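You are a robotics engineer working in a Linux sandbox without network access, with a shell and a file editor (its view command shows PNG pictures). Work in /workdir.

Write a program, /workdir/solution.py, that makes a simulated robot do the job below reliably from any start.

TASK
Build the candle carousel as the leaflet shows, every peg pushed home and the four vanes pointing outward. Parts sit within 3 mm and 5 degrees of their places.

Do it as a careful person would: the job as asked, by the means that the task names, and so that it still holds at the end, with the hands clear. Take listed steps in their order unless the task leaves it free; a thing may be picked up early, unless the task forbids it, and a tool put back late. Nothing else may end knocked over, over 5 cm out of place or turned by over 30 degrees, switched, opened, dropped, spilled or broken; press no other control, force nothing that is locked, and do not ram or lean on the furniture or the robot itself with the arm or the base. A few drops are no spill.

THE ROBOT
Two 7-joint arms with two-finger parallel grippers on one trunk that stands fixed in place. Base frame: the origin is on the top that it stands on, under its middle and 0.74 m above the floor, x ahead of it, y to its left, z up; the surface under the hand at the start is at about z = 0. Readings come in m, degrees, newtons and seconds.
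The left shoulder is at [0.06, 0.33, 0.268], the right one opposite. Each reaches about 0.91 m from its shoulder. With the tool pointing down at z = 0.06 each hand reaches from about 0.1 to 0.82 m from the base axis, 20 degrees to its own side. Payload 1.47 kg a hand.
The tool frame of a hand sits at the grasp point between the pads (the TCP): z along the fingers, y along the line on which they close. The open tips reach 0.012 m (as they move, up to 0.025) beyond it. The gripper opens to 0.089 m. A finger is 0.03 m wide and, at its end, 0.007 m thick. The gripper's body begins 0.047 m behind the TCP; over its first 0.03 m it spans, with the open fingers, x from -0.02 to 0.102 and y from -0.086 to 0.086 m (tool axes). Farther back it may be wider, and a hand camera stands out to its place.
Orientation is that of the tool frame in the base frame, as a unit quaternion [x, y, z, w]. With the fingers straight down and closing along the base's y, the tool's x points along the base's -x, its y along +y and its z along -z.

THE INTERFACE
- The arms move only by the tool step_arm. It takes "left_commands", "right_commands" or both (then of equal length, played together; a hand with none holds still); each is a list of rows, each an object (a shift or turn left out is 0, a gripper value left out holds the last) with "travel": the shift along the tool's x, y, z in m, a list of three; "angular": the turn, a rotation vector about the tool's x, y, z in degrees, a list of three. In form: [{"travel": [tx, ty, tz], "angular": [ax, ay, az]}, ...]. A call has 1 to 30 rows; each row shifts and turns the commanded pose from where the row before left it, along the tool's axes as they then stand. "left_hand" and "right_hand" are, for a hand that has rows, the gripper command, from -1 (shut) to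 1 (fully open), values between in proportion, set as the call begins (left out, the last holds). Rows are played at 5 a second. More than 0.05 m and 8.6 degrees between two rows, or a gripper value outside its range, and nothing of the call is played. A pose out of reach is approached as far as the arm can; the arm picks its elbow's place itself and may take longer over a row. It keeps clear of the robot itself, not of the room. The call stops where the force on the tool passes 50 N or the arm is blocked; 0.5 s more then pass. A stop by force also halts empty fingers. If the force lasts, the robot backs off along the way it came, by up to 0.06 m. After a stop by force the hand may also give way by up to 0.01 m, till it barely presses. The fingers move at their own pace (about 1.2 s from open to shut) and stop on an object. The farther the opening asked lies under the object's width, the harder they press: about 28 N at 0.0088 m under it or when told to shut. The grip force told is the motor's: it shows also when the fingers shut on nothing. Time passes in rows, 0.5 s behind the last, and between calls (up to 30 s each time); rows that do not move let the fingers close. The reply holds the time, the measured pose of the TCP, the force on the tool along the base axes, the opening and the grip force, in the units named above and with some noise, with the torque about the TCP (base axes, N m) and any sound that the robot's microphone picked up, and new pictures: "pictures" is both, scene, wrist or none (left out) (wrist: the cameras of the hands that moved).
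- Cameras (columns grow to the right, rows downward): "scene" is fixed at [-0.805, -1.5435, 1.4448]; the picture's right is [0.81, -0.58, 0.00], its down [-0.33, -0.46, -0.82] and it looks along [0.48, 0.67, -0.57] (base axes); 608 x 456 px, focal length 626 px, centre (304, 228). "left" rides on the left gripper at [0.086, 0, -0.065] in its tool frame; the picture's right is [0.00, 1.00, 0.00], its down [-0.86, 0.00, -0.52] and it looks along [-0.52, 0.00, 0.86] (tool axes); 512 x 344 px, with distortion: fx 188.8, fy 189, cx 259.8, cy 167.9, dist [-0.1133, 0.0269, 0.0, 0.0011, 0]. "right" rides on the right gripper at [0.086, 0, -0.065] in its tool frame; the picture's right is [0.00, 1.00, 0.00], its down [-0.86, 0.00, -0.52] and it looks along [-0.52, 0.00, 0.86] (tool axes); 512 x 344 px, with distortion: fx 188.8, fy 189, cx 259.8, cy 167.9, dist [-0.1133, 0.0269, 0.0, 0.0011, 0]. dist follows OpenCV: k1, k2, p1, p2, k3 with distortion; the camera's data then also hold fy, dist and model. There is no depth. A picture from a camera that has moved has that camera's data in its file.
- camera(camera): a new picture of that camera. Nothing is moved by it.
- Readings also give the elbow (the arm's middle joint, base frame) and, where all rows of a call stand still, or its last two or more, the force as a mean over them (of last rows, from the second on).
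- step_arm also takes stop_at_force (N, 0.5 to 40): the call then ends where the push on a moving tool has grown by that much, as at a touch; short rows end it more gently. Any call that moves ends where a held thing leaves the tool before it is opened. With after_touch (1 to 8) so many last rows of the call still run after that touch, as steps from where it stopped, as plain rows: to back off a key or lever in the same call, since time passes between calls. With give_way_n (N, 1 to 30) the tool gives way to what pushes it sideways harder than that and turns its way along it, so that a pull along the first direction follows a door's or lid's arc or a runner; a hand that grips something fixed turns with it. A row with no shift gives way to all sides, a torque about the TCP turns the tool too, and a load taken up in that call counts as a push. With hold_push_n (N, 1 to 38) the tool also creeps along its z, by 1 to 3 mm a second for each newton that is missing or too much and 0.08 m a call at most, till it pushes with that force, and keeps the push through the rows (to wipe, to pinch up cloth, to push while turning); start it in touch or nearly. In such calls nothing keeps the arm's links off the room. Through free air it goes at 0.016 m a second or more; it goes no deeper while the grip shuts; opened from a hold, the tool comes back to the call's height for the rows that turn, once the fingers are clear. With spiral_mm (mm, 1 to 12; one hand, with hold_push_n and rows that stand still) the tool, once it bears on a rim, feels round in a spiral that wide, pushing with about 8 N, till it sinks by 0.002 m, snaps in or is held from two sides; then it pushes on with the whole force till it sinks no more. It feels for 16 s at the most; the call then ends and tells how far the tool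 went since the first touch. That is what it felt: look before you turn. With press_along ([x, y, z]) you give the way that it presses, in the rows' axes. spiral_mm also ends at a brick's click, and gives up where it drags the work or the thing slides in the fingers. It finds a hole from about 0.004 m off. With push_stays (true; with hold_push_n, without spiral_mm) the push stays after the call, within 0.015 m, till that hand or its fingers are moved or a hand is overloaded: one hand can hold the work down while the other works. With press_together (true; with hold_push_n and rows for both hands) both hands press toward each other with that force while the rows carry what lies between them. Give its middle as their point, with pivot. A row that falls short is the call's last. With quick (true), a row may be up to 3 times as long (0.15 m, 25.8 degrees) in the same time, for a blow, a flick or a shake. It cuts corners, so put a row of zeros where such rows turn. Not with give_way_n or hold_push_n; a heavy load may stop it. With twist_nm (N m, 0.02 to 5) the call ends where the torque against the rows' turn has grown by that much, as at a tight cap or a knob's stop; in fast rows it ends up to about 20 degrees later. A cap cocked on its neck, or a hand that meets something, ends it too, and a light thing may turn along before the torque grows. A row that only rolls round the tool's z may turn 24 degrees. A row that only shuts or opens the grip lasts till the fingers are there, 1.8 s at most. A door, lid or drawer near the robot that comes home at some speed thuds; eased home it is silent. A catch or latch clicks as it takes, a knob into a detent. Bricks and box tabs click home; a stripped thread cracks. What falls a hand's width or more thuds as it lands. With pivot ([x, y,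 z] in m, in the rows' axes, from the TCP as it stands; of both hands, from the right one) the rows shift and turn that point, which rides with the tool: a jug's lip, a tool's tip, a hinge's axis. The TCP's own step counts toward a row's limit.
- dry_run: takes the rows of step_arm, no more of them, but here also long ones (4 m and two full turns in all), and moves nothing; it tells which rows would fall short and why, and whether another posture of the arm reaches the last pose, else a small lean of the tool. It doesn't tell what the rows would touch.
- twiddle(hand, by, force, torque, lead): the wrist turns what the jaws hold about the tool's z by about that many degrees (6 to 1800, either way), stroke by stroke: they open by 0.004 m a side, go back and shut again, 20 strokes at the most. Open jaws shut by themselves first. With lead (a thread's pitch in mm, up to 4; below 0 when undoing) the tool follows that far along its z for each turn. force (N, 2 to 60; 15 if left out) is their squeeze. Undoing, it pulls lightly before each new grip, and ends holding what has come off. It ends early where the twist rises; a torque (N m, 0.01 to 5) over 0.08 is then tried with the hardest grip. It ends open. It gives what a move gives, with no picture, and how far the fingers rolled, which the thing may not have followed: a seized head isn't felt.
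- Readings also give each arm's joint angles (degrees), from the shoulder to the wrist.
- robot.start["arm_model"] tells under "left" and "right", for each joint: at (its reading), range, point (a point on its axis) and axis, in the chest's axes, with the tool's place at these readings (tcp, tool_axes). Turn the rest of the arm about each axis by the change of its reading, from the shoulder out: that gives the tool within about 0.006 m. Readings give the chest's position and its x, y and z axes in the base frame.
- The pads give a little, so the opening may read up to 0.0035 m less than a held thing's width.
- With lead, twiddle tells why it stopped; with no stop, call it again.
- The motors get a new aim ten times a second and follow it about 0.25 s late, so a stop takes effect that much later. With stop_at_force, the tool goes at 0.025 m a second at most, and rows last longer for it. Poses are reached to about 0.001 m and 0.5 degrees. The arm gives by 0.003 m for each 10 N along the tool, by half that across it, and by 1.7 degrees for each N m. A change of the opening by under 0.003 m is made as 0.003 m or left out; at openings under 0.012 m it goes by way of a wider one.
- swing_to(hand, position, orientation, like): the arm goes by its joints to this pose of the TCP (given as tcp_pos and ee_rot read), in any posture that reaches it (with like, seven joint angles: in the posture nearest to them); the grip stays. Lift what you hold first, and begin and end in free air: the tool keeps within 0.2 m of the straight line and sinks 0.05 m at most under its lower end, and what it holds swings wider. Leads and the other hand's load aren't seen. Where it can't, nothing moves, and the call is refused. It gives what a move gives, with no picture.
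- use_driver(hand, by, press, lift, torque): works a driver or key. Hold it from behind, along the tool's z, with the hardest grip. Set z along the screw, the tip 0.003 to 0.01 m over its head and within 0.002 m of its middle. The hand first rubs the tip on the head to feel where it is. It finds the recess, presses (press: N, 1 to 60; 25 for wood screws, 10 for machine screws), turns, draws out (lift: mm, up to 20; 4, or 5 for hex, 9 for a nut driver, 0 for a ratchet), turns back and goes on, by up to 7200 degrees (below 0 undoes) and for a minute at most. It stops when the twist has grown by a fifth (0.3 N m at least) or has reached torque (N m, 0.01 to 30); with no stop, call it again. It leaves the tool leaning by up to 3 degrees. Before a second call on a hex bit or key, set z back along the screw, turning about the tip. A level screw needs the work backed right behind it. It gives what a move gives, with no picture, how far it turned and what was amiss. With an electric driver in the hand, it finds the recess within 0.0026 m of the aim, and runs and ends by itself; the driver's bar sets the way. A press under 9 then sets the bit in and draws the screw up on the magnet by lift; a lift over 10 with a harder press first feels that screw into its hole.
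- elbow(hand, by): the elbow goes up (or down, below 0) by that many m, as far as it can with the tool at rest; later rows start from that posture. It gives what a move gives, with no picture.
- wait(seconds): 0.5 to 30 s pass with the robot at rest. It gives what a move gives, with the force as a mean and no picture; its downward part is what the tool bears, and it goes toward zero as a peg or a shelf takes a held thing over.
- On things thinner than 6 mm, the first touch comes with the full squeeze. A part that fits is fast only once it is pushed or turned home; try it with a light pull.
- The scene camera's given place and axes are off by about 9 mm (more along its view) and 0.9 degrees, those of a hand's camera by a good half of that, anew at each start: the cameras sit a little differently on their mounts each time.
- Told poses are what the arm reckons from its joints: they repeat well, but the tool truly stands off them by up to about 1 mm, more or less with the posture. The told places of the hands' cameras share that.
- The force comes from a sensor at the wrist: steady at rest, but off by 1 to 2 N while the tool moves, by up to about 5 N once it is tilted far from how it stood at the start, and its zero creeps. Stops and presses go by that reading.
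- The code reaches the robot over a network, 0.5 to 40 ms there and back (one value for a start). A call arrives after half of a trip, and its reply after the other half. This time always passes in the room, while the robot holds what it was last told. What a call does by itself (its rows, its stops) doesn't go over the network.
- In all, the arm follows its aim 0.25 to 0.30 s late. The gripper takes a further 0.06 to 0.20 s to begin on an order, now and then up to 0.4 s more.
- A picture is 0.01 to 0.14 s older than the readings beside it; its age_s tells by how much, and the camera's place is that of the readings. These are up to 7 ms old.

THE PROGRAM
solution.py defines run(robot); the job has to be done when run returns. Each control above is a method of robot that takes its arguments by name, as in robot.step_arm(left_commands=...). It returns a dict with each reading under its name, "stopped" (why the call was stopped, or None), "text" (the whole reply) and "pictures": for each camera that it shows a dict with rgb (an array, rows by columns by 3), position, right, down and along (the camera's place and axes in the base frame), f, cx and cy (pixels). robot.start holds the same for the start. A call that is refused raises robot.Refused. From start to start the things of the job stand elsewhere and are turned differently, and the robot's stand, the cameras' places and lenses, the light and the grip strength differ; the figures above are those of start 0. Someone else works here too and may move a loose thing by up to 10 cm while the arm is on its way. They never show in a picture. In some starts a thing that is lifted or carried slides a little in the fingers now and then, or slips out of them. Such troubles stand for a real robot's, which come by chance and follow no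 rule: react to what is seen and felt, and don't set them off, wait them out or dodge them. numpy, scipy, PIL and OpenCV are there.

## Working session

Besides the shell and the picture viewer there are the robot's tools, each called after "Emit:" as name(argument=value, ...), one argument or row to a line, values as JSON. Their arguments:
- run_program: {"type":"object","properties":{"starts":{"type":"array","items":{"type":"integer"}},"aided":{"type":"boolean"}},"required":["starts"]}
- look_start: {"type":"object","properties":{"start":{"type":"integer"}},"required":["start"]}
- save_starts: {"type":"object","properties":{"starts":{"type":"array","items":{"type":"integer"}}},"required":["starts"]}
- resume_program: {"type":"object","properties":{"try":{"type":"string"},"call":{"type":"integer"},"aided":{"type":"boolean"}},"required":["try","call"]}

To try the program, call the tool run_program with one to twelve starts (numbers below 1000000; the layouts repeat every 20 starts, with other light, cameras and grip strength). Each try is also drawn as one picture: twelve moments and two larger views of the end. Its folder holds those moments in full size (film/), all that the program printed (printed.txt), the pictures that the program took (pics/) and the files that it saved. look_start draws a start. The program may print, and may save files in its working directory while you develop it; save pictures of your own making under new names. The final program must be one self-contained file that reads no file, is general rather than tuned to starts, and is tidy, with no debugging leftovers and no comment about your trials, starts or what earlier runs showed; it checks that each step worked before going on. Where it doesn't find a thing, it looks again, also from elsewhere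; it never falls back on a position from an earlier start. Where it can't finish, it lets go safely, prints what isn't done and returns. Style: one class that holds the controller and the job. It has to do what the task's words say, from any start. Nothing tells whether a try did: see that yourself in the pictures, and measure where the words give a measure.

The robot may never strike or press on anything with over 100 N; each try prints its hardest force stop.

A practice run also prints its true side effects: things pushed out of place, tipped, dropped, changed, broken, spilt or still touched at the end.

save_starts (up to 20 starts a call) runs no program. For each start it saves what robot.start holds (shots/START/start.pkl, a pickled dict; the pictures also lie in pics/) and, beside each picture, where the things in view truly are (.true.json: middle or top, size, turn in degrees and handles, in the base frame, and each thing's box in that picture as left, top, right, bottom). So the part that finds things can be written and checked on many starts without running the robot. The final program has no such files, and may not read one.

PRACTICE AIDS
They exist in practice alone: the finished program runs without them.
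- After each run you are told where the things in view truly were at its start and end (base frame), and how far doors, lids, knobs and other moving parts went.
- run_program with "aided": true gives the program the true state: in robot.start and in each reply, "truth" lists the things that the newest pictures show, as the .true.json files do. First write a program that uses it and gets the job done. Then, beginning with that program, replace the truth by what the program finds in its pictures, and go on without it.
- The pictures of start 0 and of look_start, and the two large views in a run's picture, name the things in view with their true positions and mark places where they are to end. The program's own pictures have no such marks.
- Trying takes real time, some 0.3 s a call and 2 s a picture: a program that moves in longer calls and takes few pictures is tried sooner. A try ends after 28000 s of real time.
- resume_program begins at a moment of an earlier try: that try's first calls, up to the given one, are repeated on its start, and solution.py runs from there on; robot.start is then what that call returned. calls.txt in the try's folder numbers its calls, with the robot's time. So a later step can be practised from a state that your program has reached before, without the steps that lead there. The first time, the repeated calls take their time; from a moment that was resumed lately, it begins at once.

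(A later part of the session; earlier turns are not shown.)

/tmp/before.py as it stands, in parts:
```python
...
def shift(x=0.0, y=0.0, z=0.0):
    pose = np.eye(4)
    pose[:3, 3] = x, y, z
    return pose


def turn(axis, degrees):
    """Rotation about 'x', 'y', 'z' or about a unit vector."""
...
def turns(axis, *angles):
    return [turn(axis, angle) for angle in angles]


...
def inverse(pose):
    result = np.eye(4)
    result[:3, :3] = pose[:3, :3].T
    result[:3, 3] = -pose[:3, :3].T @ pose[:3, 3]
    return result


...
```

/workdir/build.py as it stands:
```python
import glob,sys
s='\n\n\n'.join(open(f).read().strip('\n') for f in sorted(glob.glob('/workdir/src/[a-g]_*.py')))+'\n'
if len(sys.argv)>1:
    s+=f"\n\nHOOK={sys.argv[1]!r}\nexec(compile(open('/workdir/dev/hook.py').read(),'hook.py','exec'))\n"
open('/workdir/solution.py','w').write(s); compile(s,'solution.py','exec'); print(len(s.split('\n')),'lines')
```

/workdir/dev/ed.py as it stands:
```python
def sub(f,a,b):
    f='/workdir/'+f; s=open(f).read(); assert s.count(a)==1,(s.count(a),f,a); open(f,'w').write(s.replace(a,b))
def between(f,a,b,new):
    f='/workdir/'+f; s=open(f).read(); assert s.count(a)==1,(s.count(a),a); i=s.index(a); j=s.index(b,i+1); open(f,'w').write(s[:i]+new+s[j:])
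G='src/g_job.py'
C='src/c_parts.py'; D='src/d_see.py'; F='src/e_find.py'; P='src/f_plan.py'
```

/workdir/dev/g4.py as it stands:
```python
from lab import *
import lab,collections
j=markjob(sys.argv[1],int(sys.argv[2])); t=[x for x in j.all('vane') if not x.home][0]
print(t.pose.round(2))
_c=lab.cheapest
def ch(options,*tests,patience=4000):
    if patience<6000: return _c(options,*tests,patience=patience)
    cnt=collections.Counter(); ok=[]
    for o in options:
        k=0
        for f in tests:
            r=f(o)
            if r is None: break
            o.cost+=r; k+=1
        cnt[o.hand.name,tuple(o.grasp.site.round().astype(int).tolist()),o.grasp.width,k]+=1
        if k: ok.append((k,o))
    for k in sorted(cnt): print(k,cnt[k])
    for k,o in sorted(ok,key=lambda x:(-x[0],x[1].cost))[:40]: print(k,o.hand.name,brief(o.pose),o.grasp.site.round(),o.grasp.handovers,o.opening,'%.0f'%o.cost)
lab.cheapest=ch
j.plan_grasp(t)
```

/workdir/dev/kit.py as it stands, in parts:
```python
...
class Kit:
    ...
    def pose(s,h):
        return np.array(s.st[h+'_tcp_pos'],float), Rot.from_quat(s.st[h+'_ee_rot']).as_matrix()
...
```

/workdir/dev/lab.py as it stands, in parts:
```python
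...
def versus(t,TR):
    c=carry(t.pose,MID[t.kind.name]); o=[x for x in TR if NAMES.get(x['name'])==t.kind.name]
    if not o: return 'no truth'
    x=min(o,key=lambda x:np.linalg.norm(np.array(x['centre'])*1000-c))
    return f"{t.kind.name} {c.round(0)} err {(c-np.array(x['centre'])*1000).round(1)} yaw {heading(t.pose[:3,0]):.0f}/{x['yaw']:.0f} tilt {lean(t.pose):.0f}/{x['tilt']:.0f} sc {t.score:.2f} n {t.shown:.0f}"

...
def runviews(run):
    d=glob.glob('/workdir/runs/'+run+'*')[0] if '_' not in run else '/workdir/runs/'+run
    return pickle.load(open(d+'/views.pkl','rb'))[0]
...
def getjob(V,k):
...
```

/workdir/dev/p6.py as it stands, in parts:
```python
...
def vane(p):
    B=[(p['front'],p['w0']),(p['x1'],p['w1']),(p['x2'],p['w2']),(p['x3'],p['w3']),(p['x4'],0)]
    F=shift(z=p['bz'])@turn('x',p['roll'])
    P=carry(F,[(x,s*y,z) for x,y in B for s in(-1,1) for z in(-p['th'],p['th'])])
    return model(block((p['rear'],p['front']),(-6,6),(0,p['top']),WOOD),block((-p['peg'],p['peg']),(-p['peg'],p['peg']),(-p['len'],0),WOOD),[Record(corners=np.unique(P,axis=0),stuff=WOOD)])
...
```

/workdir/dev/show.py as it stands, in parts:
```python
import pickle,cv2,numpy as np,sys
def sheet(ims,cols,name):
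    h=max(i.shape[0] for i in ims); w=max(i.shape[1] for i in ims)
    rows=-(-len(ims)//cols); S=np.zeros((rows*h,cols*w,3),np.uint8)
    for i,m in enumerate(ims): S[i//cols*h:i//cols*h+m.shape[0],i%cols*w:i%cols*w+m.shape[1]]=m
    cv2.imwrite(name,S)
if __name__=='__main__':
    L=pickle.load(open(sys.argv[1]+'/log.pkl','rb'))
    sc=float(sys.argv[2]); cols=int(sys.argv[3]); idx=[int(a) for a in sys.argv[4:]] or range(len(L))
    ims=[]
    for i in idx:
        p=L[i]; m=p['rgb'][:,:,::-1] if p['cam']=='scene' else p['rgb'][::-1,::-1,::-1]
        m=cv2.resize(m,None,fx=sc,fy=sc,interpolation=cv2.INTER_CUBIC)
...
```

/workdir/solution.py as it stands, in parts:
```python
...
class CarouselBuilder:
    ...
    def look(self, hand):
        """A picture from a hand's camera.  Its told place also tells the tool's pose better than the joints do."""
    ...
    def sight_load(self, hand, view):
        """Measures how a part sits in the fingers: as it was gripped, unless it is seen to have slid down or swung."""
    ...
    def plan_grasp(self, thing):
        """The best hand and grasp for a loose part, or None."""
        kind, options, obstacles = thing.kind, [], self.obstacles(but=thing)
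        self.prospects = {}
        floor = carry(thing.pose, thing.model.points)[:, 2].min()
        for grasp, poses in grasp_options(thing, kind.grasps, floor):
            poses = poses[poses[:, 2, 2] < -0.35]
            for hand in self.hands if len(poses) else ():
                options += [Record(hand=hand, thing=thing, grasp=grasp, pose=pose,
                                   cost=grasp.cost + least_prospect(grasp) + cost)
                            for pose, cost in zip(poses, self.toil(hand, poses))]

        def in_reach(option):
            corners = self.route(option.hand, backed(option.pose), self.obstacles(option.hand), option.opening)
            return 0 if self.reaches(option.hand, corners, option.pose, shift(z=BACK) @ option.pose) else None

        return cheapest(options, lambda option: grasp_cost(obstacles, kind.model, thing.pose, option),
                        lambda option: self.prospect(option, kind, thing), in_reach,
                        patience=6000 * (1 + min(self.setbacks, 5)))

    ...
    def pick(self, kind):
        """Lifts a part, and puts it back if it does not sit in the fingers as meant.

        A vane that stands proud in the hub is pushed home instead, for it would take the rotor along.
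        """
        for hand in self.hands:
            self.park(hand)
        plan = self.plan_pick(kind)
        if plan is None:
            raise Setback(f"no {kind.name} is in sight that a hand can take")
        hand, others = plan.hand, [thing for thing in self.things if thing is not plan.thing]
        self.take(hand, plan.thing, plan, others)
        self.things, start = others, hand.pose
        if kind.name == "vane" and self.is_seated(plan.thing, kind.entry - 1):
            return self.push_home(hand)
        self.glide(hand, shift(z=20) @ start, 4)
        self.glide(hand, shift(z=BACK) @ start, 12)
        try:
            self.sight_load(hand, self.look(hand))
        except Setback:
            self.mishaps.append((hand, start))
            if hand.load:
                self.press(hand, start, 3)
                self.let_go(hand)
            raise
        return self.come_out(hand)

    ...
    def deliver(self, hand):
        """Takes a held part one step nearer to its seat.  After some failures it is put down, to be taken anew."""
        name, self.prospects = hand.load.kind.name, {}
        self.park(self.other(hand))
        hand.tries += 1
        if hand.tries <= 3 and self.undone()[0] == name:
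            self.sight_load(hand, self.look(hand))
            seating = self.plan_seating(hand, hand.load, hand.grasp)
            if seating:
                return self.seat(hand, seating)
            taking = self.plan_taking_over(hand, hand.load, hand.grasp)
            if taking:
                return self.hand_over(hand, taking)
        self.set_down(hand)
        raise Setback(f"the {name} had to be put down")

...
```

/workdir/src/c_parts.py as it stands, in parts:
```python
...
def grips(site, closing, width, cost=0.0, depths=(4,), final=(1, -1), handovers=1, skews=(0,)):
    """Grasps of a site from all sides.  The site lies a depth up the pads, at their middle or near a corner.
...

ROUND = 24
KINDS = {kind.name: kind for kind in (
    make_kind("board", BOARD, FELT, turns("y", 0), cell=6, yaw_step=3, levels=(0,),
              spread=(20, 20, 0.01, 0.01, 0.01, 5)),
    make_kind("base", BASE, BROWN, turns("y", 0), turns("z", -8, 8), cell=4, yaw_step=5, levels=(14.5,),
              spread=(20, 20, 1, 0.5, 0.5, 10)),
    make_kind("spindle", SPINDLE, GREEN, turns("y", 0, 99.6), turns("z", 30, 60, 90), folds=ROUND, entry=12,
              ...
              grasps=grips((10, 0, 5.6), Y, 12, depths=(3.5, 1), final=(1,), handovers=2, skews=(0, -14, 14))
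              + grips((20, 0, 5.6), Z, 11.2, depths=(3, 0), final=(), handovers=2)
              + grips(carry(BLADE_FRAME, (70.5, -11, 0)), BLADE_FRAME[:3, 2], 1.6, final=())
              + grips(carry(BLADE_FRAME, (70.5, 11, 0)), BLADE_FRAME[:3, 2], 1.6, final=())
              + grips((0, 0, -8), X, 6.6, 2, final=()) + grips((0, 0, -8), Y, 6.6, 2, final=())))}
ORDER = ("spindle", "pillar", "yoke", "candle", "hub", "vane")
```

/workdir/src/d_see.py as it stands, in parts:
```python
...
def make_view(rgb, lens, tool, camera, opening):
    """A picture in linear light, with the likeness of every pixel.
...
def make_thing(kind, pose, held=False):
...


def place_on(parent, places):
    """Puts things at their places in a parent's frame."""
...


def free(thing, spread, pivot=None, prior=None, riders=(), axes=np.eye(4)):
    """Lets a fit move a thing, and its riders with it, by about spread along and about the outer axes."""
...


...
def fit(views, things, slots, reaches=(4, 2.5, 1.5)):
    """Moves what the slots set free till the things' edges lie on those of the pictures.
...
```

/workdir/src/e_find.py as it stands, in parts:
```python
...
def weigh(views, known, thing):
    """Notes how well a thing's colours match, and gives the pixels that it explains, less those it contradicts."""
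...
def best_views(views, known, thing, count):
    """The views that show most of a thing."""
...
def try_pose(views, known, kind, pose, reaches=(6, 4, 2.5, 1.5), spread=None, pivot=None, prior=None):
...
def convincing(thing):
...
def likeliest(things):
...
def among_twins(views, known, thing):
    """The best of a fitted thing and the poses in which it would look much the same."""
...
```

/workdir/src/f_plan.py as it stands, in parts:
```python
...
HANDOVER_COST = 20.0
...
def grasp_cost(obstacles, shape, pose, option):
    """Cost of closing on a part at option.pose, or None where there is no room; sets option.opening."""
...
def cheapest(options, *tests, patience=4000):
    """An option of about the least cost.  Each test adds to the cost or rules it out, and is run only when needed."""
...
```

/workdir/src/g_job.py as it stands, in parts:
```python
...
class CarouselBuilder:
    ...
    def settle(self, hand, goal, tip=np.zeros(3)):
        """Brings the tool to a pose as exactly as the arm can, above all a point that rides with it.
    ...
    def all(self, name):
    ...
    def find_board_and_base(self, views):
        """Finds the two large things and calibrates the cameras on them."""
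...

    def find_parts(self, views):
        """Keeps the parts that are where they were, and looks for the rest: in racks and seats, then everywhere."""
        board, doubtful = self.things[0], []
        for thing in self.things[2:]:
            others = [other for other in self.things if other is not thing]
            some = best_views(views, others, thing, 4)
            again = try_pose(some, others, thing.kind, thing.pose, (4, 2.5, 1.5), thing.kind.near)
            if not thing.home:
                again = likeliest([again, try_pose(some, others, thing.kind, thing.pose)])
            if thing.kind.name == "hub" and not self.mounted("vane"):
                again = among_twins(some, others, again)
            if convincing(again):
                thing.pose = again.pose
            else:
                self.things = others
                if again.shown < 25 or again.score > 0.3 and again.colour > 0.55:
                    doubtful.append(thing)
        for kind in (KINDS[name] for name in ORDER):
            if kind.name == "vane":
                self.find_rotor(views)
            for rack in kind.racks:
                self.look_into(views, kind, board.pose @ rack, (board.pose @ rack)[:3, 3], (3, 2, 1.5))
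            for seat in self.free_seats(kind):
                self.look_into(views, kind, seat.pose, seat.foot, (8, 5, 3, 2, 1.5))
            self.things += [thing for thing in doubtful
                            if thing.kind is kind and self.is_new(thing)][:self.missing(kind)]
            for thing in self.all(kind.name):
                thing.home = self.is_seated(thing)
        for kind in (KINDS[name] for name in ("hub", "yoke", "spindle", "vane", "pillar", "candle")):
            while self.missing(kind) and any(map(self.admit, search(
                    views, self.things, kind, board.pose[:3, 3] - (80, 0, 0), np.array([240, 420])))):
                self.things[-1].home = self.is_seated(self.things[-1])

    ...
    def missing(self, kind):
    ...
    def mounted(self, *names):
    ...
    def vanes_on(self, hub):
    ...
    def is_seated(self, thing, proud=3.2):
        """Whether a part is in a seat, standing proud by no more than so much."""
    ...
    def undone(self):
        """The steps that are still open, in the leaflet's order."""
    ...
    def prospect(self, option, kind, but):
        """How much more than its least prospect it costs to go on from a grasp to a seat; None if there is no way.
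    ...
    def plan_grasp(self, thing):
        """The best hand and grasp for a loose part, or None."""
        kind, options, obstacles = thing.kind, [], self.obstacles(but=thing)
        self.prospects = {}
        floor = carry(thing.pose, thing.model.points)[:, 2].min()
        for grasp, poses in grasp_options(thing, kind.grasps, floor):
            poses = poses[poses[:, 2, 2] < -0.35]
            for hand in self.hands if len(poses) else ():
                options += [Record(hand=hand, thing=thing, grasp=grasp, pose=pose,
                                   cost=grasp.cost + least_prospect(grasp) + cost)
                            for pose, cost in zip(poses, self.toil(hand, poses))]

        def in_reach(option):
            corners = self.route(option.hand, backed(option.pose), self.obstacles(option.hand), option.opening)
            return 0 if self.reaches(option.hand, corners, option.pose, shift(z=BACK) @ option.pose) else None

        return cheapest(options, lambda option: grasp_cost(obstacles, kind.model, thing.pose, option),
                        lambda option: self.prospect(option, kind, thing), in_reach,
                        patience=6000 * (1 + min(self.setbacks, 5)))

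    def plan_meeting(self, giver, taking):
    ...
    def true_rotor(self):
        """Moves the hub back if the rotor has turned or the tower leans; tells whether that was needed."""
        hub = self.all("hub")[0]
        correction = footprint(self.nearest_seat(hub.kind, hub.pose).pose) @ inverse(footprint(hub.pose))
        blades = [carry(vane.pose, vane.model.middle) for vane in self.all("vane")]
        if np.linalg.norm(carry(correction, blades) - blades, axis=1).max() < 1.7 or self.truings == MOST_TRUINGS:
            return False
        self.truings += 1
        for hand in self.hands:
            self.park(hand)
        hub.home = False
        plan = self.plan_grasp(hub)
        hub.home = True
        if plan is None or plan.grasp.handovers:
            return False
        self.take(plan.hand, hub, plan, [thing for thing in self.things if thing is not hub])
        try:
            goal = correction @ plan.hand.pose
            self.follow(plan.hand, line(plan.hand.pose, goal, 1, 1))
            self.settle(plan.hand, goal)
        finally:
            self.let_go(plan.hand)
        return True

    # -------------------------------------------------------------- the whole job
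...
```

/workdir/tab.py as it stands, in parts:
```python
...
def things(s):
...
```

```bash
cd /workdir && sed -n 262,314p runs/029_start344/log.txt | cut -c1-220; sed -n 236,300p runs/029_start340/log.txt | cut -c1-200
```

```text
1087.2 113.0    dry right hand would fall short: row 8, 9, 12 (row 8: the arm is stretched; short by 0.037 m and 13.0 degrees; no clear posture reaches the last pose from here; it does with the tool turned by [26.0, -3.0
1087.2 113.7   plan ('right', '[ 136 -185   41] yaw 171 tilt 41', 'site', [70.0, -10.0, 1.0], 'w', 1.6, 19.6, 'ho', 1, 'cost 47.4') dry 122
1094.7 113.7     residual [2.0 0.1]
1097.7 113.7     residual [2.3 0.3]
1100.2 113.9     look 75 right [ 140 -145   86] yaw 171 tilt 41
1111.1 114.7    took w 2.4 F [-0.8  0.1 -0.2]
1115.4 114.9   look 76 right [ 136 -185  102] yaw 170 tilt 40
1115.4 115.1   load vane [ 162 -205   80] yaw 169 tilt 77.9 err [0.3 2.2 2.0] true 170/78.0 sc 0.81 n 126 c 0.96 moved [ 0.6  0.4 -3.7  0.8 -0.5  0.4]
1115.4 115.1  == deliver right call 809
1116.5 115.2   look 77 right [ 136 -185  102] yaw 170 tilt 40
1116.5 115.5   load vane [ 162 -205   80] yaw 169 tilt 78.1 err [0.4 2.2 2.1] true 170/78.0 sc 0.82 n 125 c 0.96 moved [ 0.0  0.1 -0.1  0.1  0.0 -0.0]
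1116.5 116.0   meeting ('[330   0 330] yaw 0 tilt 67', '[281  45 367] yaw -0 tilt 67', 'cost 24.1 27.8')
1129.8 116.2   look 78 right [330   2 330] yaw 1 tilt 67
1129.8 116.4   load vane [297  23 336] yaw 0 tilt 66.4 err [1.0 0.3 0.8] true 1/66.0 sc 0.81 n 137 c 0.98 moved [ 0.1  0.1  0.1 -0.1 -0.0 -0.2]
1139.8 116.6     look 79 left [301  99 391] yaw -0 tilt 67
1148.8 116.7    took w 12.0 F [1.8 0.5 3.4]
1159.4 116.7  == deliver left call 839
1160.2 116.9   look 80 left [281  50 367] yaw 1 tilt 67
1160.2 117.1   load vane [297  26 335] yaw 1 tilt 66.9 err [1.5 2.6 0.4] true 1/66.0 sc 0.72 n 37 c 0.92 moved [ 0.3  0.1  0.1 -0.0  0.0  0.0]
1160.2 117.1   seat [338  43 234] yaw 46 tilt 2 cost 1.8
1166.1 117.3    look 81 left [338  43 259] yaw 46 tilt 2
1166.1 117.5    load vane [361  68 232] yaw 46 tilt 2.4 err [0.7 0.8 1.1] true 46/3.0 sc 0.84 n 33 c 0.98 moved [-0.2  0.2  0.0 -0.1  0.0  0.1]
1166.1 118.1    sight base [326  25  28] yaw -89 tilt 0.0 err [ 0.7  0.5 -0.3] true -90/0.0 sc 0.65 n 144 c 0.89 ; spindle [323  25 118] yaw -121 tilt 1.8 err [0.9 0.5 0.2] true -121/2.0 sc 0.48 n 39 c 0.89 ; hub [320  2
1192.4 118.2    feed True [7:-0.1,-0.0] (-0.5,-0.7,1.8|0.1,-0.2,1.1) (-0.3,-0.1,1.5|-0.0,-0.2,3.4) (-0.2,0.2,1.5|-0.2,-0.3,2.4)
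1198.2 118.3    look 82 left [336  41 295] yaw 46 tilt 3
1198.2 119.0    sight base [325  25  28] yaw -89 tilt 0.0 err [ 0.5  0.4 -0.3] true -90/0.0 sc 0.63 n 137 c 0.89 ; spindle [323  25 118] yaw -120 tilt 1.9 err [1.6 0.4 0.1] true -121/2.0 sc 0.47 n 31 c 0.89 ; hub [319  2
1198.2 119.2   seated vane [361  69 205] yaw 45 tilt 0.8 err [ 1.0  0.7 -0.1] true 46/2.0 sc 0.81 n 100 c 0.97
1198.2 119.2  survey
1202.3 119.3   look 83 left [246 107 270] yaw 45 tilt 15
1206.8 119.4   look 84 left [254 197 271] yaw 135 tilt 15
1211.0 119.5   look 85 left [327  62 270] yaw -145 tilt 15
1215.1 119.7   look 86 left [253 198 270] yaw -70 tilt 15
1229.6 119.8   look 87 right [ 245 -107  271] yaw -45 tilt 15
1235.0 120.0   look 88 right [ 252 -195  270] yaw -135 tilt 15
1239.3 120.1   look 89 right [323 -61 270] yaw 145 tilt 15
1243.3 120.2   look 90 right [ 251 -197  270] yaw 70 tilt 15
1243.3 128.2  mounts [-1.9  3.4 -3.1 -0.5  0.0  0.4] [-0.0  0.1 -4.6  0.2 -0.2  0.8] told [0.0 0.0 0.0] [0.0 0.0 0.0]
1243.3 128.2     board [340  26  14] yaw -0 tilt 0.0 err [0.5 0.5 0.0] true -90/0.0 sc 0.84 n 6349 c -1.00 
1243.3 128.2     base [326  25  28] yaw -90 tilt 0.0 err [ 0.6  0.5 -0.3] true -90/0.0 sc 0.66 n 1630 c 0.82 
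1243.3 128.2     spindle [322  26 118] yaw -121 tilt 2.3 err [1.1 0.6 0.3] true -121/2.0 sc 0.47 n 31 c 0.89 HOME
1243.3 128.2     pillar [323 -25  99] yaw 0 tilt 2.0 err [0.2 0.2 0.5] true -90/2.0 sc 0.83 n 82 c 0.98 HOME
1243.3 128.2     pillar [323  75  99] yaw 90 tilt 1.9 err [0.3 0.3 0.5] true -1/2.0 sc 0.78 n 106 c 0.96 HOME
1243.3 128.2     yoke [320  25 162] yaw -90 tilt 0.6 err [0.5 0.3 1.1] true 90/2.0 sc 0.82 n 148 c 0.94 HOME
1243.3 128.2     candle [273 -18  66] yaw 105 tilt 0.5 err [0.2 0.9 0.2] true 15/0.0 sc 0.00 n 0 c 0.89 HOME
1243.3 128.2     candle [378  69  66] yaw 120 tilt 0.3 err [ 1.1 -0.1  0.1] true 30/0.0 sc 0.00 n 0 c 0.91 HOME
1243.3 128.2     candle [273  69  66] yaw -150 tilt 0.2 err [0.3 1.2 0.2] true 120/0.0 sc 0.90 n 19 c 0.92 HOME
1243.3 128.2     candle [378 -19  66] yaw 30 tilt 0.5 err [ 0.6  0.2 -0.1] true -59/0.0 sc 0.89 n 18 c 0.92 HOME
1243.3 128.2     hub [319  25 194] yaw -134 tilt 2.0 err [0.8 0.2 0.8] true 136/2.0 sc 0.63 n 70 c 0.96 HOME
1243.3 128.2     vane [275  68 203] yaw 136 tilt 4.1 err [0.0 0.7 1.9] true 136/4.0 sc 0.64 n 122 c 0.96 HOME
1243.3 128.2     vane [276 -18 202] yaw -134 tilt 4.6 err [0.3 1.0 0.7] true -134/4.0 sc 0.88 n 126 c 0.93 HOME
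1243.3 128.2     vane [361 -17 206] yaw -44 tilt 3.4 err [-0.5  1.0  1.6] true -44/2.0 sc 0.65 n 169 c 0.96 HOME
1243.3 128.2     vane [361  68 205] yaw 46 tilt 0.4 err [ 0.7 -0.1  0.4] true 46/2.0 sc 0.81 n 100 c 0.97 HOME
1243.3 128.2  == true call 892
 981.4 101.0    look 68 right [292 -45 291] yaw -45 tilt 2
 981.4 101.6    sight base [277 -26  28] yaw 90 tilt 0.2 err [ 1.6 -0.7 -0.4] true -90/0.0 sc 0.56 n 134 c 0.92 ; spindle [277 -26 118] yaw -105 tilt 0.2 err [1.7 0.0 0.1] true -123/0.0 sc 0.76 n 37 c
 981.4 101.8   seated vane [320 -69 203] yaw -45 tilt 2.1 err [ 2.1 -0.2  0.0] true -45/3.0 sc 0.74 n 91 c 0.96
 981.4 101.8  == pick vane call 703
 988.0 102.4   plan ('right', '[  95 -199   39] yaw -138 tilt 46', 'site', [70.0, -10.0, 1.0], 'w', 1.6, 13.6, 'ho', 1, 'cost 51.4') dry 93
 998.2 102.6     look 69 right [ 132 -221   80] yaw -138 tilt 46
1009.0 103.4    took w 2.3 F [ 0.1 -0.1  0.1]
1012.2 103.4   NOTE stopped in row 5 (right hand): the held thing left the tool; the commanded pose is now the measured one
1012.2 103.4   STOP call 726 right_tcp_pos=[0.094, -0.198, 0.099] right_ee_rot=[0.88, 0.282, -0.247, -0.29] right_ft_force=[0.3, 0.0, -0.3] right_moment=[0.0, 0.05, 0.03] right_gripper_width=0.0 right
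1012.2 103.4  !! pick RuntimeError('the right arm: stopped in row 5 (right hand): the held thing left the tool; the commanded pose is now the measured one')
1015.7 103.4  survey
1025.7 103.6   look 70 left [247 107 270] yaw 45 tilt 15
1030.1 103.7   look 71 left [253 197 270] yaw 135 tilt 15
1035.3 103.9   look 72 left [326  61 270] yaw -145 tilt 15
1040.2 104.0   look 73 left [253 198 270] yaw -70 tilt 15
1055.6 104.1   look 74 right [ 248 -109  270] yaw -45 tilt 15
1060.0 104.3   look 75 right [ 254 -195  270] yaw -135 tilt 15
1064.2 104.4   look 76 right [327 -62 270] yaw 145 tilt 15
1068.2 104.5   look 77 right [ 253 -197  270] yaw 70 tilt 15
1068.2 118.3  mounts [  0.5  -6.5 -13.4  -0.1  -0.3   0.0] [  5.0  -3.2 -12.0   0.1  -0.1  -0.4] told [0.0 0.0 0.0] [0.0 0.0 0.0]
1068.2 118.3     board [291 -25  14] yaw 0 tilt 0.0 err [ 1.3 -0.5  0.0] true -90/0.0 sc 0.83 n 6140 c -1.00 
1068.2 118.3     base [276 -26  28] yaw 90 tilt 0.1 err [ 1.4 -0.8 -0.3] true -90/0.0 sc 0.64 n 1607 c 0.80 
1068.2 118.3     spindle [276 -26 118] yaw -123 tilt 0.6 err [ 1.3 -0.4  0.5] true -123/0.0 sc 0.76 n 37 c 0.86 HOME
1068.2 118.3     pillar [276 -76  99] yaw -15 tilt 0.1 err [ 1.4 -1.0  0.5] true -103/0.0 sc 0.81 n 76 c 0.98 HOME
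1068.2 118.3     pillar [276  24  99] yaw 105 tilt 0.5 err [ 1.1 -0.9  0.5] true 15/0.0 sc 0.78 n 93 c 0.96 HOME
1068.2 118.3     yoke [276 -26 162] yaw 90 tilt 0.6 err [ 1.4 -1.0  1.1] true -90/0.0 sc 0.76 n 160 c 0.96 HOME
1068.2 118.3     candle [224 -70  66] yaw -15 tilt 0.3 err [ 1.1 -0.9  0.1] true -105/0.0 sc 0.76 n 19 c 0.91 HOME
1068.2 118.3     candle [329  18  66] yaw 120 tilt 0.4 err [ 0.8 -1.0  0.0] true 30/0.0 sc 0.77 n 18 c 0.91 HOME
1068.2 118.3     candle [224  18  66] yaw -135 tilt 0.5 err [ 0.9 -0.2 -0.0] true 135/0.0 sc 0.00 n 0 c 0.94 HOME
1068.2 118.3     candle [329 -69  66] yaw 30 tilt 0.7 err [ 2.1 -0.2 -0.3] true -60/0.0 sc 0.00 n 0 c 0.94 HOME
1068.2 118.3     hub [276 -27 193] yaw 46 tilt 0.3 err [ 0.9 -0.8  0.2] true 135/1.0 sc 0.75 n 107 c 0.96 HOME
1068.2 118.3     vane [232  16 205] yaw 135 tilt 2.1 err [ 0.4 -0.1  1.9] true 135/2.0 sc 0.84 n 123 c 0.97 HOME
1068.2 118.3     vane [234 -70 203] yaw -134 tilt 3.2 err [ 1.5 -0.4  0.6] true -135/3.0 sc 0.86 n 172 c 0.96 HOME
1068.2 118.3     vane [319 -70 203] yaw -45 tilt 3.8 err [ 1.2 -0.7  0.1] true -45/3.0 sc 0.74 n 91 c 0.96 HOME
1068.2 118.3     vane [  71 -203   12] yaw -4 tilt 74.1 err [ 1.3 -0.7  0.3] true -5/77.0 sc 0.77 n 324 c 0.97 
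1068.2 118.3  == pick vane call 754
1089.1 124.9   plan None dry 109
1089.1 124.9  !! pick RuntimeError('no vane is in sight that a hand can take')
1089.1 124.9  survey
1102.6 125.1   look 78 left [295 170 270] yaw -0 tilt 15
1107.9 125.2   look 79 left [300  65 270] yaw 90 tilt 15
1112.3 125.3   look 80 left [263 199 269] yaw -180 tilt 15
1116.8 125.4   look 81 left [330 163 270] yaw -90 tilt 15
1131.2 125.6   look 82 right [ 297 -169  270] yaw -0 tilt 15
1135.6 125.7   look 83 right [301 -66 270] yaw -90 tilt 15
1140.0 125.9   look 84 right [ 265 -199  270] yaw -180 tilt 15
1145.4 126.0   look 85 right [ 331 -162  271] yaw 90 tilt 15
1145.4 133.9  mounts [  0.5  -6.5 -13.4  -0.1  -0.3   0.0] [  5.0  -3.2 -12.0   0.1  -0.1  -0.4] told [0.0 0.0 0.0] [0.0 0.0 0.0]
1145.4 133.9     board [291 -26  14] yaw 0 tilt 0.0 err [ 1.3 -0.7  0.0] true -90/0.0 sc 0.82 n 6221 c -1.00 
1145.4 133.9     base [276 -26  28] yaw 90 tilt 0.2 err [ 1.5 -1.0  0.1] true -90/0.0 sc 0.66 n 1568 c 0.82 
1145.4 133.9     spindle [276 -27 119] yaw -123 tilt 0.6 err [ 1.3 -0.6  0.8] true -123/0.0 sc 0.76 n 37 c 0.86 HOME
1145.4 133.9     pillar [276 -76  99] yaw -15 tilt 0.8 err [ 1.4 -1.2  0.9] true -103/0.0 sc 0.81 n 76 c 0.98 HOME
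1145.4 133.9     pillar [276  24  99] yaw 105 tilt 0.3 err [ 1.2 -0.9  1.1] true 15/0.0 sc 0.78 n 93 c 0.96 HOME
1145.4 133.9     yoke [276 -26 162] yaw 90 tilt 0.9 err [ 1.4 -0.9  1.4] true -90/0.0 sc 0.76 n 160 c 0.96 HOME
1145.4 133.9     candle [224 -70  67] yaw -15 tilt 0.6 err [ 1.1 -1.1  0.5] true -105/0.0 sc 0.76 n 19 c 0.91 HOME
1145.4 133.9     candle [329  18  67] yaw 120 tilt 0.4 err [ 0.7 -0.9  0.7] true 30/0.0 sc 0.77 n 18 c 0.91 HOME
1145.4 133.9     candle [224  18  67] yaw -135 tilt 0.4 err [ 0.9 -0.3  0.6] true 135/0.0 sc 0.00 n 0 c 0.94 HOME
1145.4 133.9     candle [329 -70  66] yaw 30 tilt 1.1 err [ 1.9 -1.0  0.3] true -60/0.0 sc 0.00 n 0 c 0.94 HOME
1145.4 133.9     hub [276 -27 194] yaw 45 tilt 0.9 err [ 1.0 -1.1  0.6] true 135/1.0 sc 0.75 n 107 c 0.96 HOME
1145.4 133.9     vane [233  15 205] yaw 135 tilt 2.9 err [ 1.1 -0.6  1.6] true 135/2.0 sc 0.84 n 123 c 0.97 HOME
1145.4 133.9     vane [234 -70 202] yaw -134 tilt 2.9 err [1.6 0.2 0.5] true -135/3.0 sc 0.86 n 172 c 0.96 HOME
1145.4 133.9     vane [319 -70 204] yaw -45 tilt 3.6 err [ 1.2 -0.8  0.6] true -45/3.0 sc 0.74 n 91 c 0.96 HOME
1145.4 133.9     vane [  71 -203   12] yaw -5 tilt 74.2 err [ 1.2 -0.7 -0.0] true -5/77.0 sc 0.77 n 324 c 0.97 
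1145.4 133.9  == pick vane call 794
1160.6 141.6   plan None dry 124
```

```bash
cd /workdir && cp -r src src_029 && cat > /tmp/e1.py <<'EOF'
import sys; sys.path.insert(0,'/workdir/dev')
from ed import *
between(G,'    def find_parts(self, views):','        for kind in (KINDS[name] for name in ORDER):\n            if kind.name == "vane"','''    def follow_rotor(self, views):
        """Measures the mounted hub and its vanes as one thing, for it sways with the tower and may have spun."""
        others = [thing for thing in self.things if thing.kind.name != "vane"]
        for hub in self.mounted("hub"):
            vanes, start = self.vanes_on(hub), hub.pose
            places = [(vane, inverse(start) @ vane.pose) for vane in vanes]
            for spins in (turns("z", 0), turns("z", *range(0, 360, 6))):
                hub.pose = start @ max(spins, key=lambda spin: sum(
                    weigh(views[::2], others, make_thing(vane.kind, start @ spin @ place)) for vane, place in places))
                place_on(hub, places)
                fit(views, self.things, [free(hub, hub.kind.play, riders=vanes)], (9, 6, 4, 2.5))
                if all(vane.score > 0.35 for vane in vanes):
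                    break

    def check_parts(self, views):
        """Measures the known parts anew and drops those that are not seen; gives those that may only be hidden."""
        lost, doubtful = [], []
        for thing in self.things[2:]:
            others = [other for other in self.things if other is not thing]
            some = best_views(views, others, thing, 4)
            again = try_pose(some, others, thing.kind, thing.pose, (4, 2.5, 1.5), thing.kind.near)
            if not (thing.home and convincing(again)):
                again = likeliest([again, try_pose(some, others, thing.kind, thing.pose)])
            if thing.kind.name == "hub" and not self.mounted("vane"):
                again = among_twins(some, others, again)
            if convincing(again):
                thing.pose = again.pose
            else:
                lost.append(id(thing))
                if again.shown < 25 or again.score > 0.3 and again.colour > (0.4 if thing.home else 0.55):
                    doubtful.append(thing)
        self.things = [thing for thing in self.things if id(thing) not in lost]
        return doubtful

    def find_parts(self, views):
        """Keeps the parts that are where they were, and looks for the rest: in racks and seats, then everywhere."""
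        self.follow_rotor(views)
        board, doubtful = self.things[0], self.check_parts(views)
''')
sub(G,'''            for thing in self.all(kind.name):
                thing.home = self.is_seated(thing)
''','''            for thing in self.all(kind.name):
                thing.home = self.is_seated(thing, 5) if thing.home else self.is_seated(thing)
''')
sub(G,'''            self.settle(plan.hand, goal)
        finally:
''','''            self.settle(plan.hand, goal)
            for part in [hub] + self.all("vane"):
                part.pose = correction @ part.pose
        finally:
''')
EOF
python3 /tmp/e1.py && cat > dev/s5.py <<'EOF'
# a later survey, offline: python3 s5.py RUN firstview [spin] [dx]
from lab import *
import lab
V=runviews(sys.argv[1]); k=int(sys.argv[2]); j,h,v=getjob(V,k); views=[]
for d in V[k:k+8]:
    rgb=cv2.imdecode(d['png'],1); v=make_view(rgb,d['lens'],d['tool'],j.hands[d['hand']],d['opening']); v.rgb=rgb; views.append(v)
TR=[x for d in V[k:k+8] for x in d['truth'] or [] if 'centre' in x]
if len(sys.argv)>3:
    for hub in j.mounted('hub'):
        c=shift(float(sys.argv[4]),0,0)@hub.pose@turn('z',float(sys.argv[3]))@inverse(hub.pose)
        for t in [hub]+j.vanes_on(hub): t.pose=c@t.pose
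t0=time.time(); j.find_board_and_base(views); t1=time.time(); j.find_parts(views)
print('t %.0f %.0f'%(t1-t0,time.time()-t1),'undone',j.undone(),'missing',[n for n in ORDER if j.missing(KINDS[n])])
for t in j.things[2:]:
    t.score=getattr(t,'score',-1); t.shown=getattr(t,'shown',-1)
    if t.kind.name in('hub','vane','yoke'): print('  ',versus(t,TR),t.home)
EOF
cd dev && timeout 500 python3 s5.py 029_start344 92; timeout 300 python3 s5.py 029_start344 92 33 0; timeout 300 python3 s5.py 029_start340 70 50 6
```

```text
t 5 7 undone [] missing []
   yoke [326.  25. 162.] err [0.7 0.3 1.1] yaw -90/90 tilt 0/0 sc -1.00 n -1 True
   hub [326.  26. 194.] err [0.8 0.7 1. ] yaw -135/135 tilt 0/0 sc 0.48 n 439 True
   vane [283.  69. 205.] err [0.3 0.7 2.1] yaw 135/135 tilt 2/2 sc 0.75 n 701 True
   vane [283. -17. 204.] err [0.4 0.6 1. ] yaw -135/-135 tilt 2/2 sc 0.72 n 771 True
   vane [369. -17. 203.] err [0.2 1.  0.3] yaw -45/-45 tilt 3/3 sc 0.73 n 681 True
   vane [369.  68. 204.] err [1.2 0.4 0.8] yaw 45/45 tilt 3/3 sc 0.64 n 520 True
t 5 13 undone [] missing []
   yoke [326.  25. 162.] err [0.7 0.3 1.1] yaw -90/90 tilt 0/0 sc -1.00 n -1 True
   hub [326.  26. 194.] err [0.9 0.7 1. ] yaw 45/135 tilt 1/0 sc 0.58 n 427 True
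   vane [369. -17. 203.] err [0.3 0.9 0.4] yaw -45/-45 tilt 3/3 sc 0.74 n 677 True
   vane [369.  68. 204.] err [1.2 0.4 0.8] yaw 45/45 tilt 3/3 sc 0.72 n 535 True
   vane [283.  69. 205.] err [0.2 0.7 2. ] yaw 135/135 tilt 2/2 sc 0.68 n 735 True
   vane [283. -17. 204.] err [0.4 0.6 1. ] yaw -135/-135 tilt 2/2 sc 0.63 n 757 True
t 4 19 undone ['vane'] missing []
   yoke [276. -26. 162.] err [ 1.4 -1.   1.1] yaw 90/-90 tilt 0/0 sc -1.00 n -1 True
   hub [276. -27. 193.] err [ 0.9 -0.7  0.3] yaw 46/135 tilt 0/1 sc 0.71 n 573 True
   vane [232.  16. 205.] err [ 0.4 -0.1  1.9] yaw 135/135 tilt 2/2 sc 0.62 n 749 True
   vane [233. -70. 203.] err [ 1.5 -0.4  0.7] yaw -134/-135 tilt 3/3 sc 0.73 n 528 True
   vane [319. -70. 203.] err [ 1.2 -0.7  0.1] yaw -45/-45 tilt 3/3 sc 0.63 n 558 True
   vane [  71. -203.   12.] err [ 1.3 -0.7  0.3] yaw -4/-5 tilt 74/77 sc 0.77 n 324 False
```

```bash
cd /workdir && cat > /tmp/e1.py <<'EOF'
import sys; sys.path.insert(0,'/workdir/dev')
from ed import *
sub(G,"            if not (thing.home and convincing(again)):","            if not thing.home or again.shown > 25 and not convincing(again):")
sub(C,"""              + grips((20, 0, 5.6), Z, 11.2, depths=(3, 0), final=(), handovers=2)
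""","""              + grips((20, 0, 5.6), Z, 11.2, depths=(3, 0), final=(), handovers=2)
              + [grasp for closing in (Y, Z) for grasp in grips(
                  (20, 0, 5.6), closing, 11.5, 40, (3,), (), 2, (-36, -24, -12, 12, 24, 36))]
""")
EOF
python3 /tmp/e1.py; cd dev; timeout 500 python3 g4.py 029_start340 754 | cut -c1-150
```

```text
[[   0.99    0.13    0.04   29.11]
 [  -0.08    0.27    0.96 -200.88]
 [   0.11   -0.96    0.27    6.99]
 [   0.      0.      0.      1.  ]]
('left', (20, 0, 6), 11.2, 0) 31
('left', (20, 0, 6), 11.2, 2) 1
('left', (20, 0, 6), 11.5, 0) 74
('left', (20, 0, 6), 11.5, 2) 2
('left', (70, -10, 1), 1.6, 0) 40
('right', (20, 0, 6), 11.2, 0) 31
('right', (20, 0, 6), 11.2, 1) 1
('right', (20, 0, 6), 11.5, 0) 74
('right', (20, 0, 6), 11.5, 1) 2
('right', (70, -10, 1), 1.6, 0) 40
2 left [  36 -203   33] yaw 158 tilt 54 [20.  0.  6.] 2 23.2 84
2 left [  44 -199   34] yaw 166 tilt 36 [20.  0.  6.] 2 31.5 118
2 left [  44 -199   34] yaw -14 tilt 36 [20.  0.  6.] 2 31.5 119
1 right [  36 -203   33] yaw 158 tilt 54 [20.  0.  6.] 2 23.2 106
1 right [  44 -199   34] yaw -14 tilt 36 [20.  0.  6.] 2 31.5 114
1 right [  44 -199   34] yaw 166 tilt 36 [20.  0.  6.] 2 31.5 126
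```

```bash
cd /workdir && cat > /tmp/e1.py <<'EOF'
import sys; sys.path.insert(0,'/workdir/dev')
from ed import *
sub(C,"""              + [grasp for closing in (Y, Z) for grasp in grips(
                  (20, 0, 5.6), closing, 11.5, 40, (3,), (), 2, (-36, -24, -12, 12, 24, 36))]
""","""              + [grasp for roll in turns("x", *range(0, 180, 15))
                 for grasp in grips((20, 0, 5.6), roll[:3, 1], 15, depths=(3, 1), final=(), handovers=ROUGH)]
""")
sub(C,"ROUND = 24\n","ROUND = 24\n# In place of a number of handovers: the grasp only serves to move a part out of a tight corner.\nROUGH = 6\n")
sub(G,"""        return cheapest(options, lambda option: grasp_cost(obstacles, kind.model, thing.pose, option),
                        lambda option: self.prospect(option, kind, thing), in_reach,
                        patience=6000 * (1 + min(self.setbacks, 5)))
""","""        def onward(option):
            cost = 0 if option.grasp.handovers == ROUGH else self.prospect(option, kind, thing)
            return ROUGH * HANDOVER_COST if cost is None and self.setbacks and not self.is_seated(thing, 20) else cost

        return cheapest(options, lambda option: grasp_cost(obstacles, kind.model, thing.pose, option), onward, in_reach,
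                        patience=6000 * (1 + min(self.setbacks, 5)))
""")
EOF
python3 /tmp/e1.py; cd dev; timeout 500 python3 g4.py 029_start340 754 | cut -c1-150
```

```text
[[   0.99    0.13    0.04   29.11]
 [  -0.08    0.27    0.96 -200.88]
 [   0.11   -0.96    0.27    6.99]
 [   0.      0.      0.      1.  ]]
('left', (20, 0, 6), 11.2, 0) 31
('left', (20, 0, 6), 11.2, 2) 1
('left', (20, 0, 6), 15, 0) 98
('left', (20, 0, 6), 15, 2) 7
('left', (20, 0, 6), 15, 3) 7
('left', (70, -10, 1), 1.6, 0) 40
('right', (20, 0, 6), 11.2, 0) 31
('right', (20, 0, 6), 11.2, 1) 1
('right', (20, 0, 6), 15, 0) 98
('right', (20, 0, 6), 15, 2) 1
('right', (20, 0, 6), 15, 3) 13
('right', (70, -10, 1), 1.6, 0) 40
3 right [  53 -192   34] yaw -8 tilt 16 [20.  0.  6.] 6 33 165
3 right [  53 -192   34] yaw 172 tilt 16 [20.  0.  6.] 6 33 165
3 left [  53 -192   34] yaw 172 tilt 16 [20.  0.  6.] 6 33 165
3 left [  53 -192   34] yaw -8 tilt 16 [20.  0.  6.] 6 33 165
3 right [  43 -190   35] yaw -8 tilt 16 [20.  0.  6.] 6 33 165
3 right [  43 -190   35] yaw 172 tilt 16 [20.  0.  6.] 6 33 165
3 left [  43 -190   35] yaw 172 tilt 16 [20.  0.  6.] 6 33 165
3 left [  43 -190   35] yaw -8 tilt 16 [20.  0.  6.] 6 33 165
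3 right [  43 -197   36] yaw -5 tilt 37 [20.  0.  6.] 6 33 167
3 right [  56 -198   36] yaw -4 tilt 38 [20.  0.  6.] 6 33 174
3 right [  43 -197   36] yaw 175 tilt 37 [20.  0.  6.] 6 33 174
3 left [  56 -198   36] yaw -4 tilt 38 [20.  0.  6.] 6 33 178
3 right [  50 -191   36] yaw 168 tilt 27 [20.  0.  6.] 6 33 179
3 right [  50 -191   36] yaw -12 tilt 27 [20.  0.  6.] 6 33 179
3 left [  50 -191   36] yaw 168 tilt 27 [20.  0.  6.] 6 33 180
3 left [  50 -191   36] yaw -12 tilt 27 [20.  0.  6.] 6 33 180
3 right [  37 -196   33] yaw 174 tilt 52 [20.  0.  6.] 6 33 180
3 right [  31 -196   29] yaw 173 tilt 67 [20.  0.  6.] 6 33 190
3 right [  32 -191   29] yaw -157 tilt 68 [20.  0.  6.] 6 27 195
3 right [  36 -203   33] yaw 158 tilt 54 [20.  0.  6.] 6 23 215
2 left [  36 -203   33] yaw 158 tilt 54 [20.  0.  6.] 2 23.2 84
2 left [  43 -197   36] yaw -5 tilt 37 [20.  0.  6.] 6 33 170
2 left [  43 -197   36] yaw 175 tilt 37 [20.  0.  6.] 6 33 171
2 left [  37 -196   33] yaw 174 tilt 52 [20.  0.  6.] 6 33 173
2 left [  37 -190   33] yaw -169 tilt 53 [20.  0.  6.] 6 33 179
2 right [  37 -190   33] yaw -169 tilt 53 [20.  0.  6.] 6 33 180
2 left [  31 -196   29] yaw 173 tilt 67 [20.  0.  6.] 6 33 180
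2 left [  36 -203   33] yaw 158 tilt 54 [20.  0.  6.] 6 23 192
2 left [  32 -191   29] yaw -157 tilt 68 [20.  0.  6.] 6 27 193
1 right [  36 -203   33] yaw 158 tilt 54 [20.  0.  6.] 2 23.2 106
```

```bash
cd /workdir && cat > /tmp/e1.py <<'EOF'
import sys; sys.path.insert(0,'/workdir/dev')
from ed import *
sub(G,"""        try:
            self.sight_load(hand, self.look(hand))
        except Setback:
            self.mishaps.append((hand, start))
""","""        try:
            if hand.grasp.handovers != ROUGH:
                self.sight_load(hand, self.look(hand))
        except Setback:
            self.mishaps.append((hand, start))
""")
sub(G,"        if hand.tries <= 3 and self.undone()[0] == name:","        if hand.tries <= 3 and self.undone()[0] == name and hand.grasp.handovers != ROUGH:")
sub(G,'''        """The best hand and grasp for a loose part, or None."""''','''        """The best hand and grasp for a loose part, or None.  As a last resort, one that only serves to move it."""''')
EOF
python3 /tmp/e1.py; python3 build.py 'most=5;from=029_start340:754'; awk 'length>120' solution.py
```

```text
1917 lines
```

Emit:
resume_program(
  try="029_start340",
  call=754,
  aided=true,
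)

```text
start 340: the program ran to its end; ended at 1383 s after 164 calls; force stops 0; side effects: none; picture: runs/030_start340/film.png
truly, at the start (base frame, m): carousel base middle [0.275, -0.025, 0.028], turned -90.0 degrees; tree spindle middle [0.32, 0.115, 0.102], turned -90.0 degrees; turned pillar middle [0.315, 0.19, 0.082], turned -90.0 degrees; turned pillar middle [0.315, 0.245, 0.082], turned -90.0 degrees; yoke bar middle [0.395, 0.165, 0.02], turned -90.0 degrees; rotor hub middle [0.39, -0.14, 0.022], turned -90.0 degrees; wooden vane middle [0.275, -0.253, 0.028], turned -90.0 degrees; wooden vane middle [0.335, -0.253, 0.028], turned -90.0 degrees; wooden vane middle [0.395, -0.253, 0.028], turned -90.0 degrees; carousel candle middle [0.23, 0.115, 0.05], turned -90.0 degrees; carousel candle middle [0.23, 0.16, 0.05], turned -90.0 degrees; carousel candle middle [0.23, 0.205, 0.05], turned -90.0 degrees; carousel candle middle [0.23, 0.25, 0.05], turned -90.0 degrees; leaflet middle [0.556, -0.207, 0.133], turned -90.0 degrees; parts board middle [0.29, -0.025, 0.014], turned -90.0 degrees; yellow t-shirt middle [0.574, 0.136, 0.035], its own corners (two of the hem, then the upper outer ends) [[0.598, 0.076, 0.001], [0.551, 0.127, 0.001], [0.585, 0.242, 0.001], [0.613, 0.16, 0.001]], the middle of its top edge [0.595, 0.152, 0.077], 17% lying open
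truly, at the end (base frame, m): carousel base middle [0.275, -0.025, 0.028], turned -90.0 degrees; tree spindle middle [0.276, -0.025, 0.118], turned -123.0 degrees; turned pillar middle [0.275, -0.075, 0.098], turned -103.0 degrees; turned pillar middle [0.275, 0.025, 0.098], turned 15.0 degrees; yoke bar middle [0.275, -0.026, 0.161], turned -90.0 degrees; rotor hub middle [0.276, -0.025, 0.193], turned 135.0 degrees; wooden vane middle [0.319, 0.018, 0.203], turned 45.0 degrees; wooden vane middle [0.233, 0.018, 0.203], turned 135.0 degrees; wooden vane middle [0.233, -0.068, 0.203], turned -135.0 degrees; wooden vane middle [0.319, -0.068, 0.203], turned -45.0 degrees; carousel candle middle [0.223, -0.069, 0.066], turned -105.0 degrees; carousel candle middle [0.328, 0.019, 0.066], turned 30.0 degrees; carousel candle middle [0.223, 0.018, 0.066], turned 135.0 degrees; carousel candle middle [0.327, -0.069, 0.066], turned -60.0 degrees
Setback: the vane had to be put down.
The carousel is built.
```

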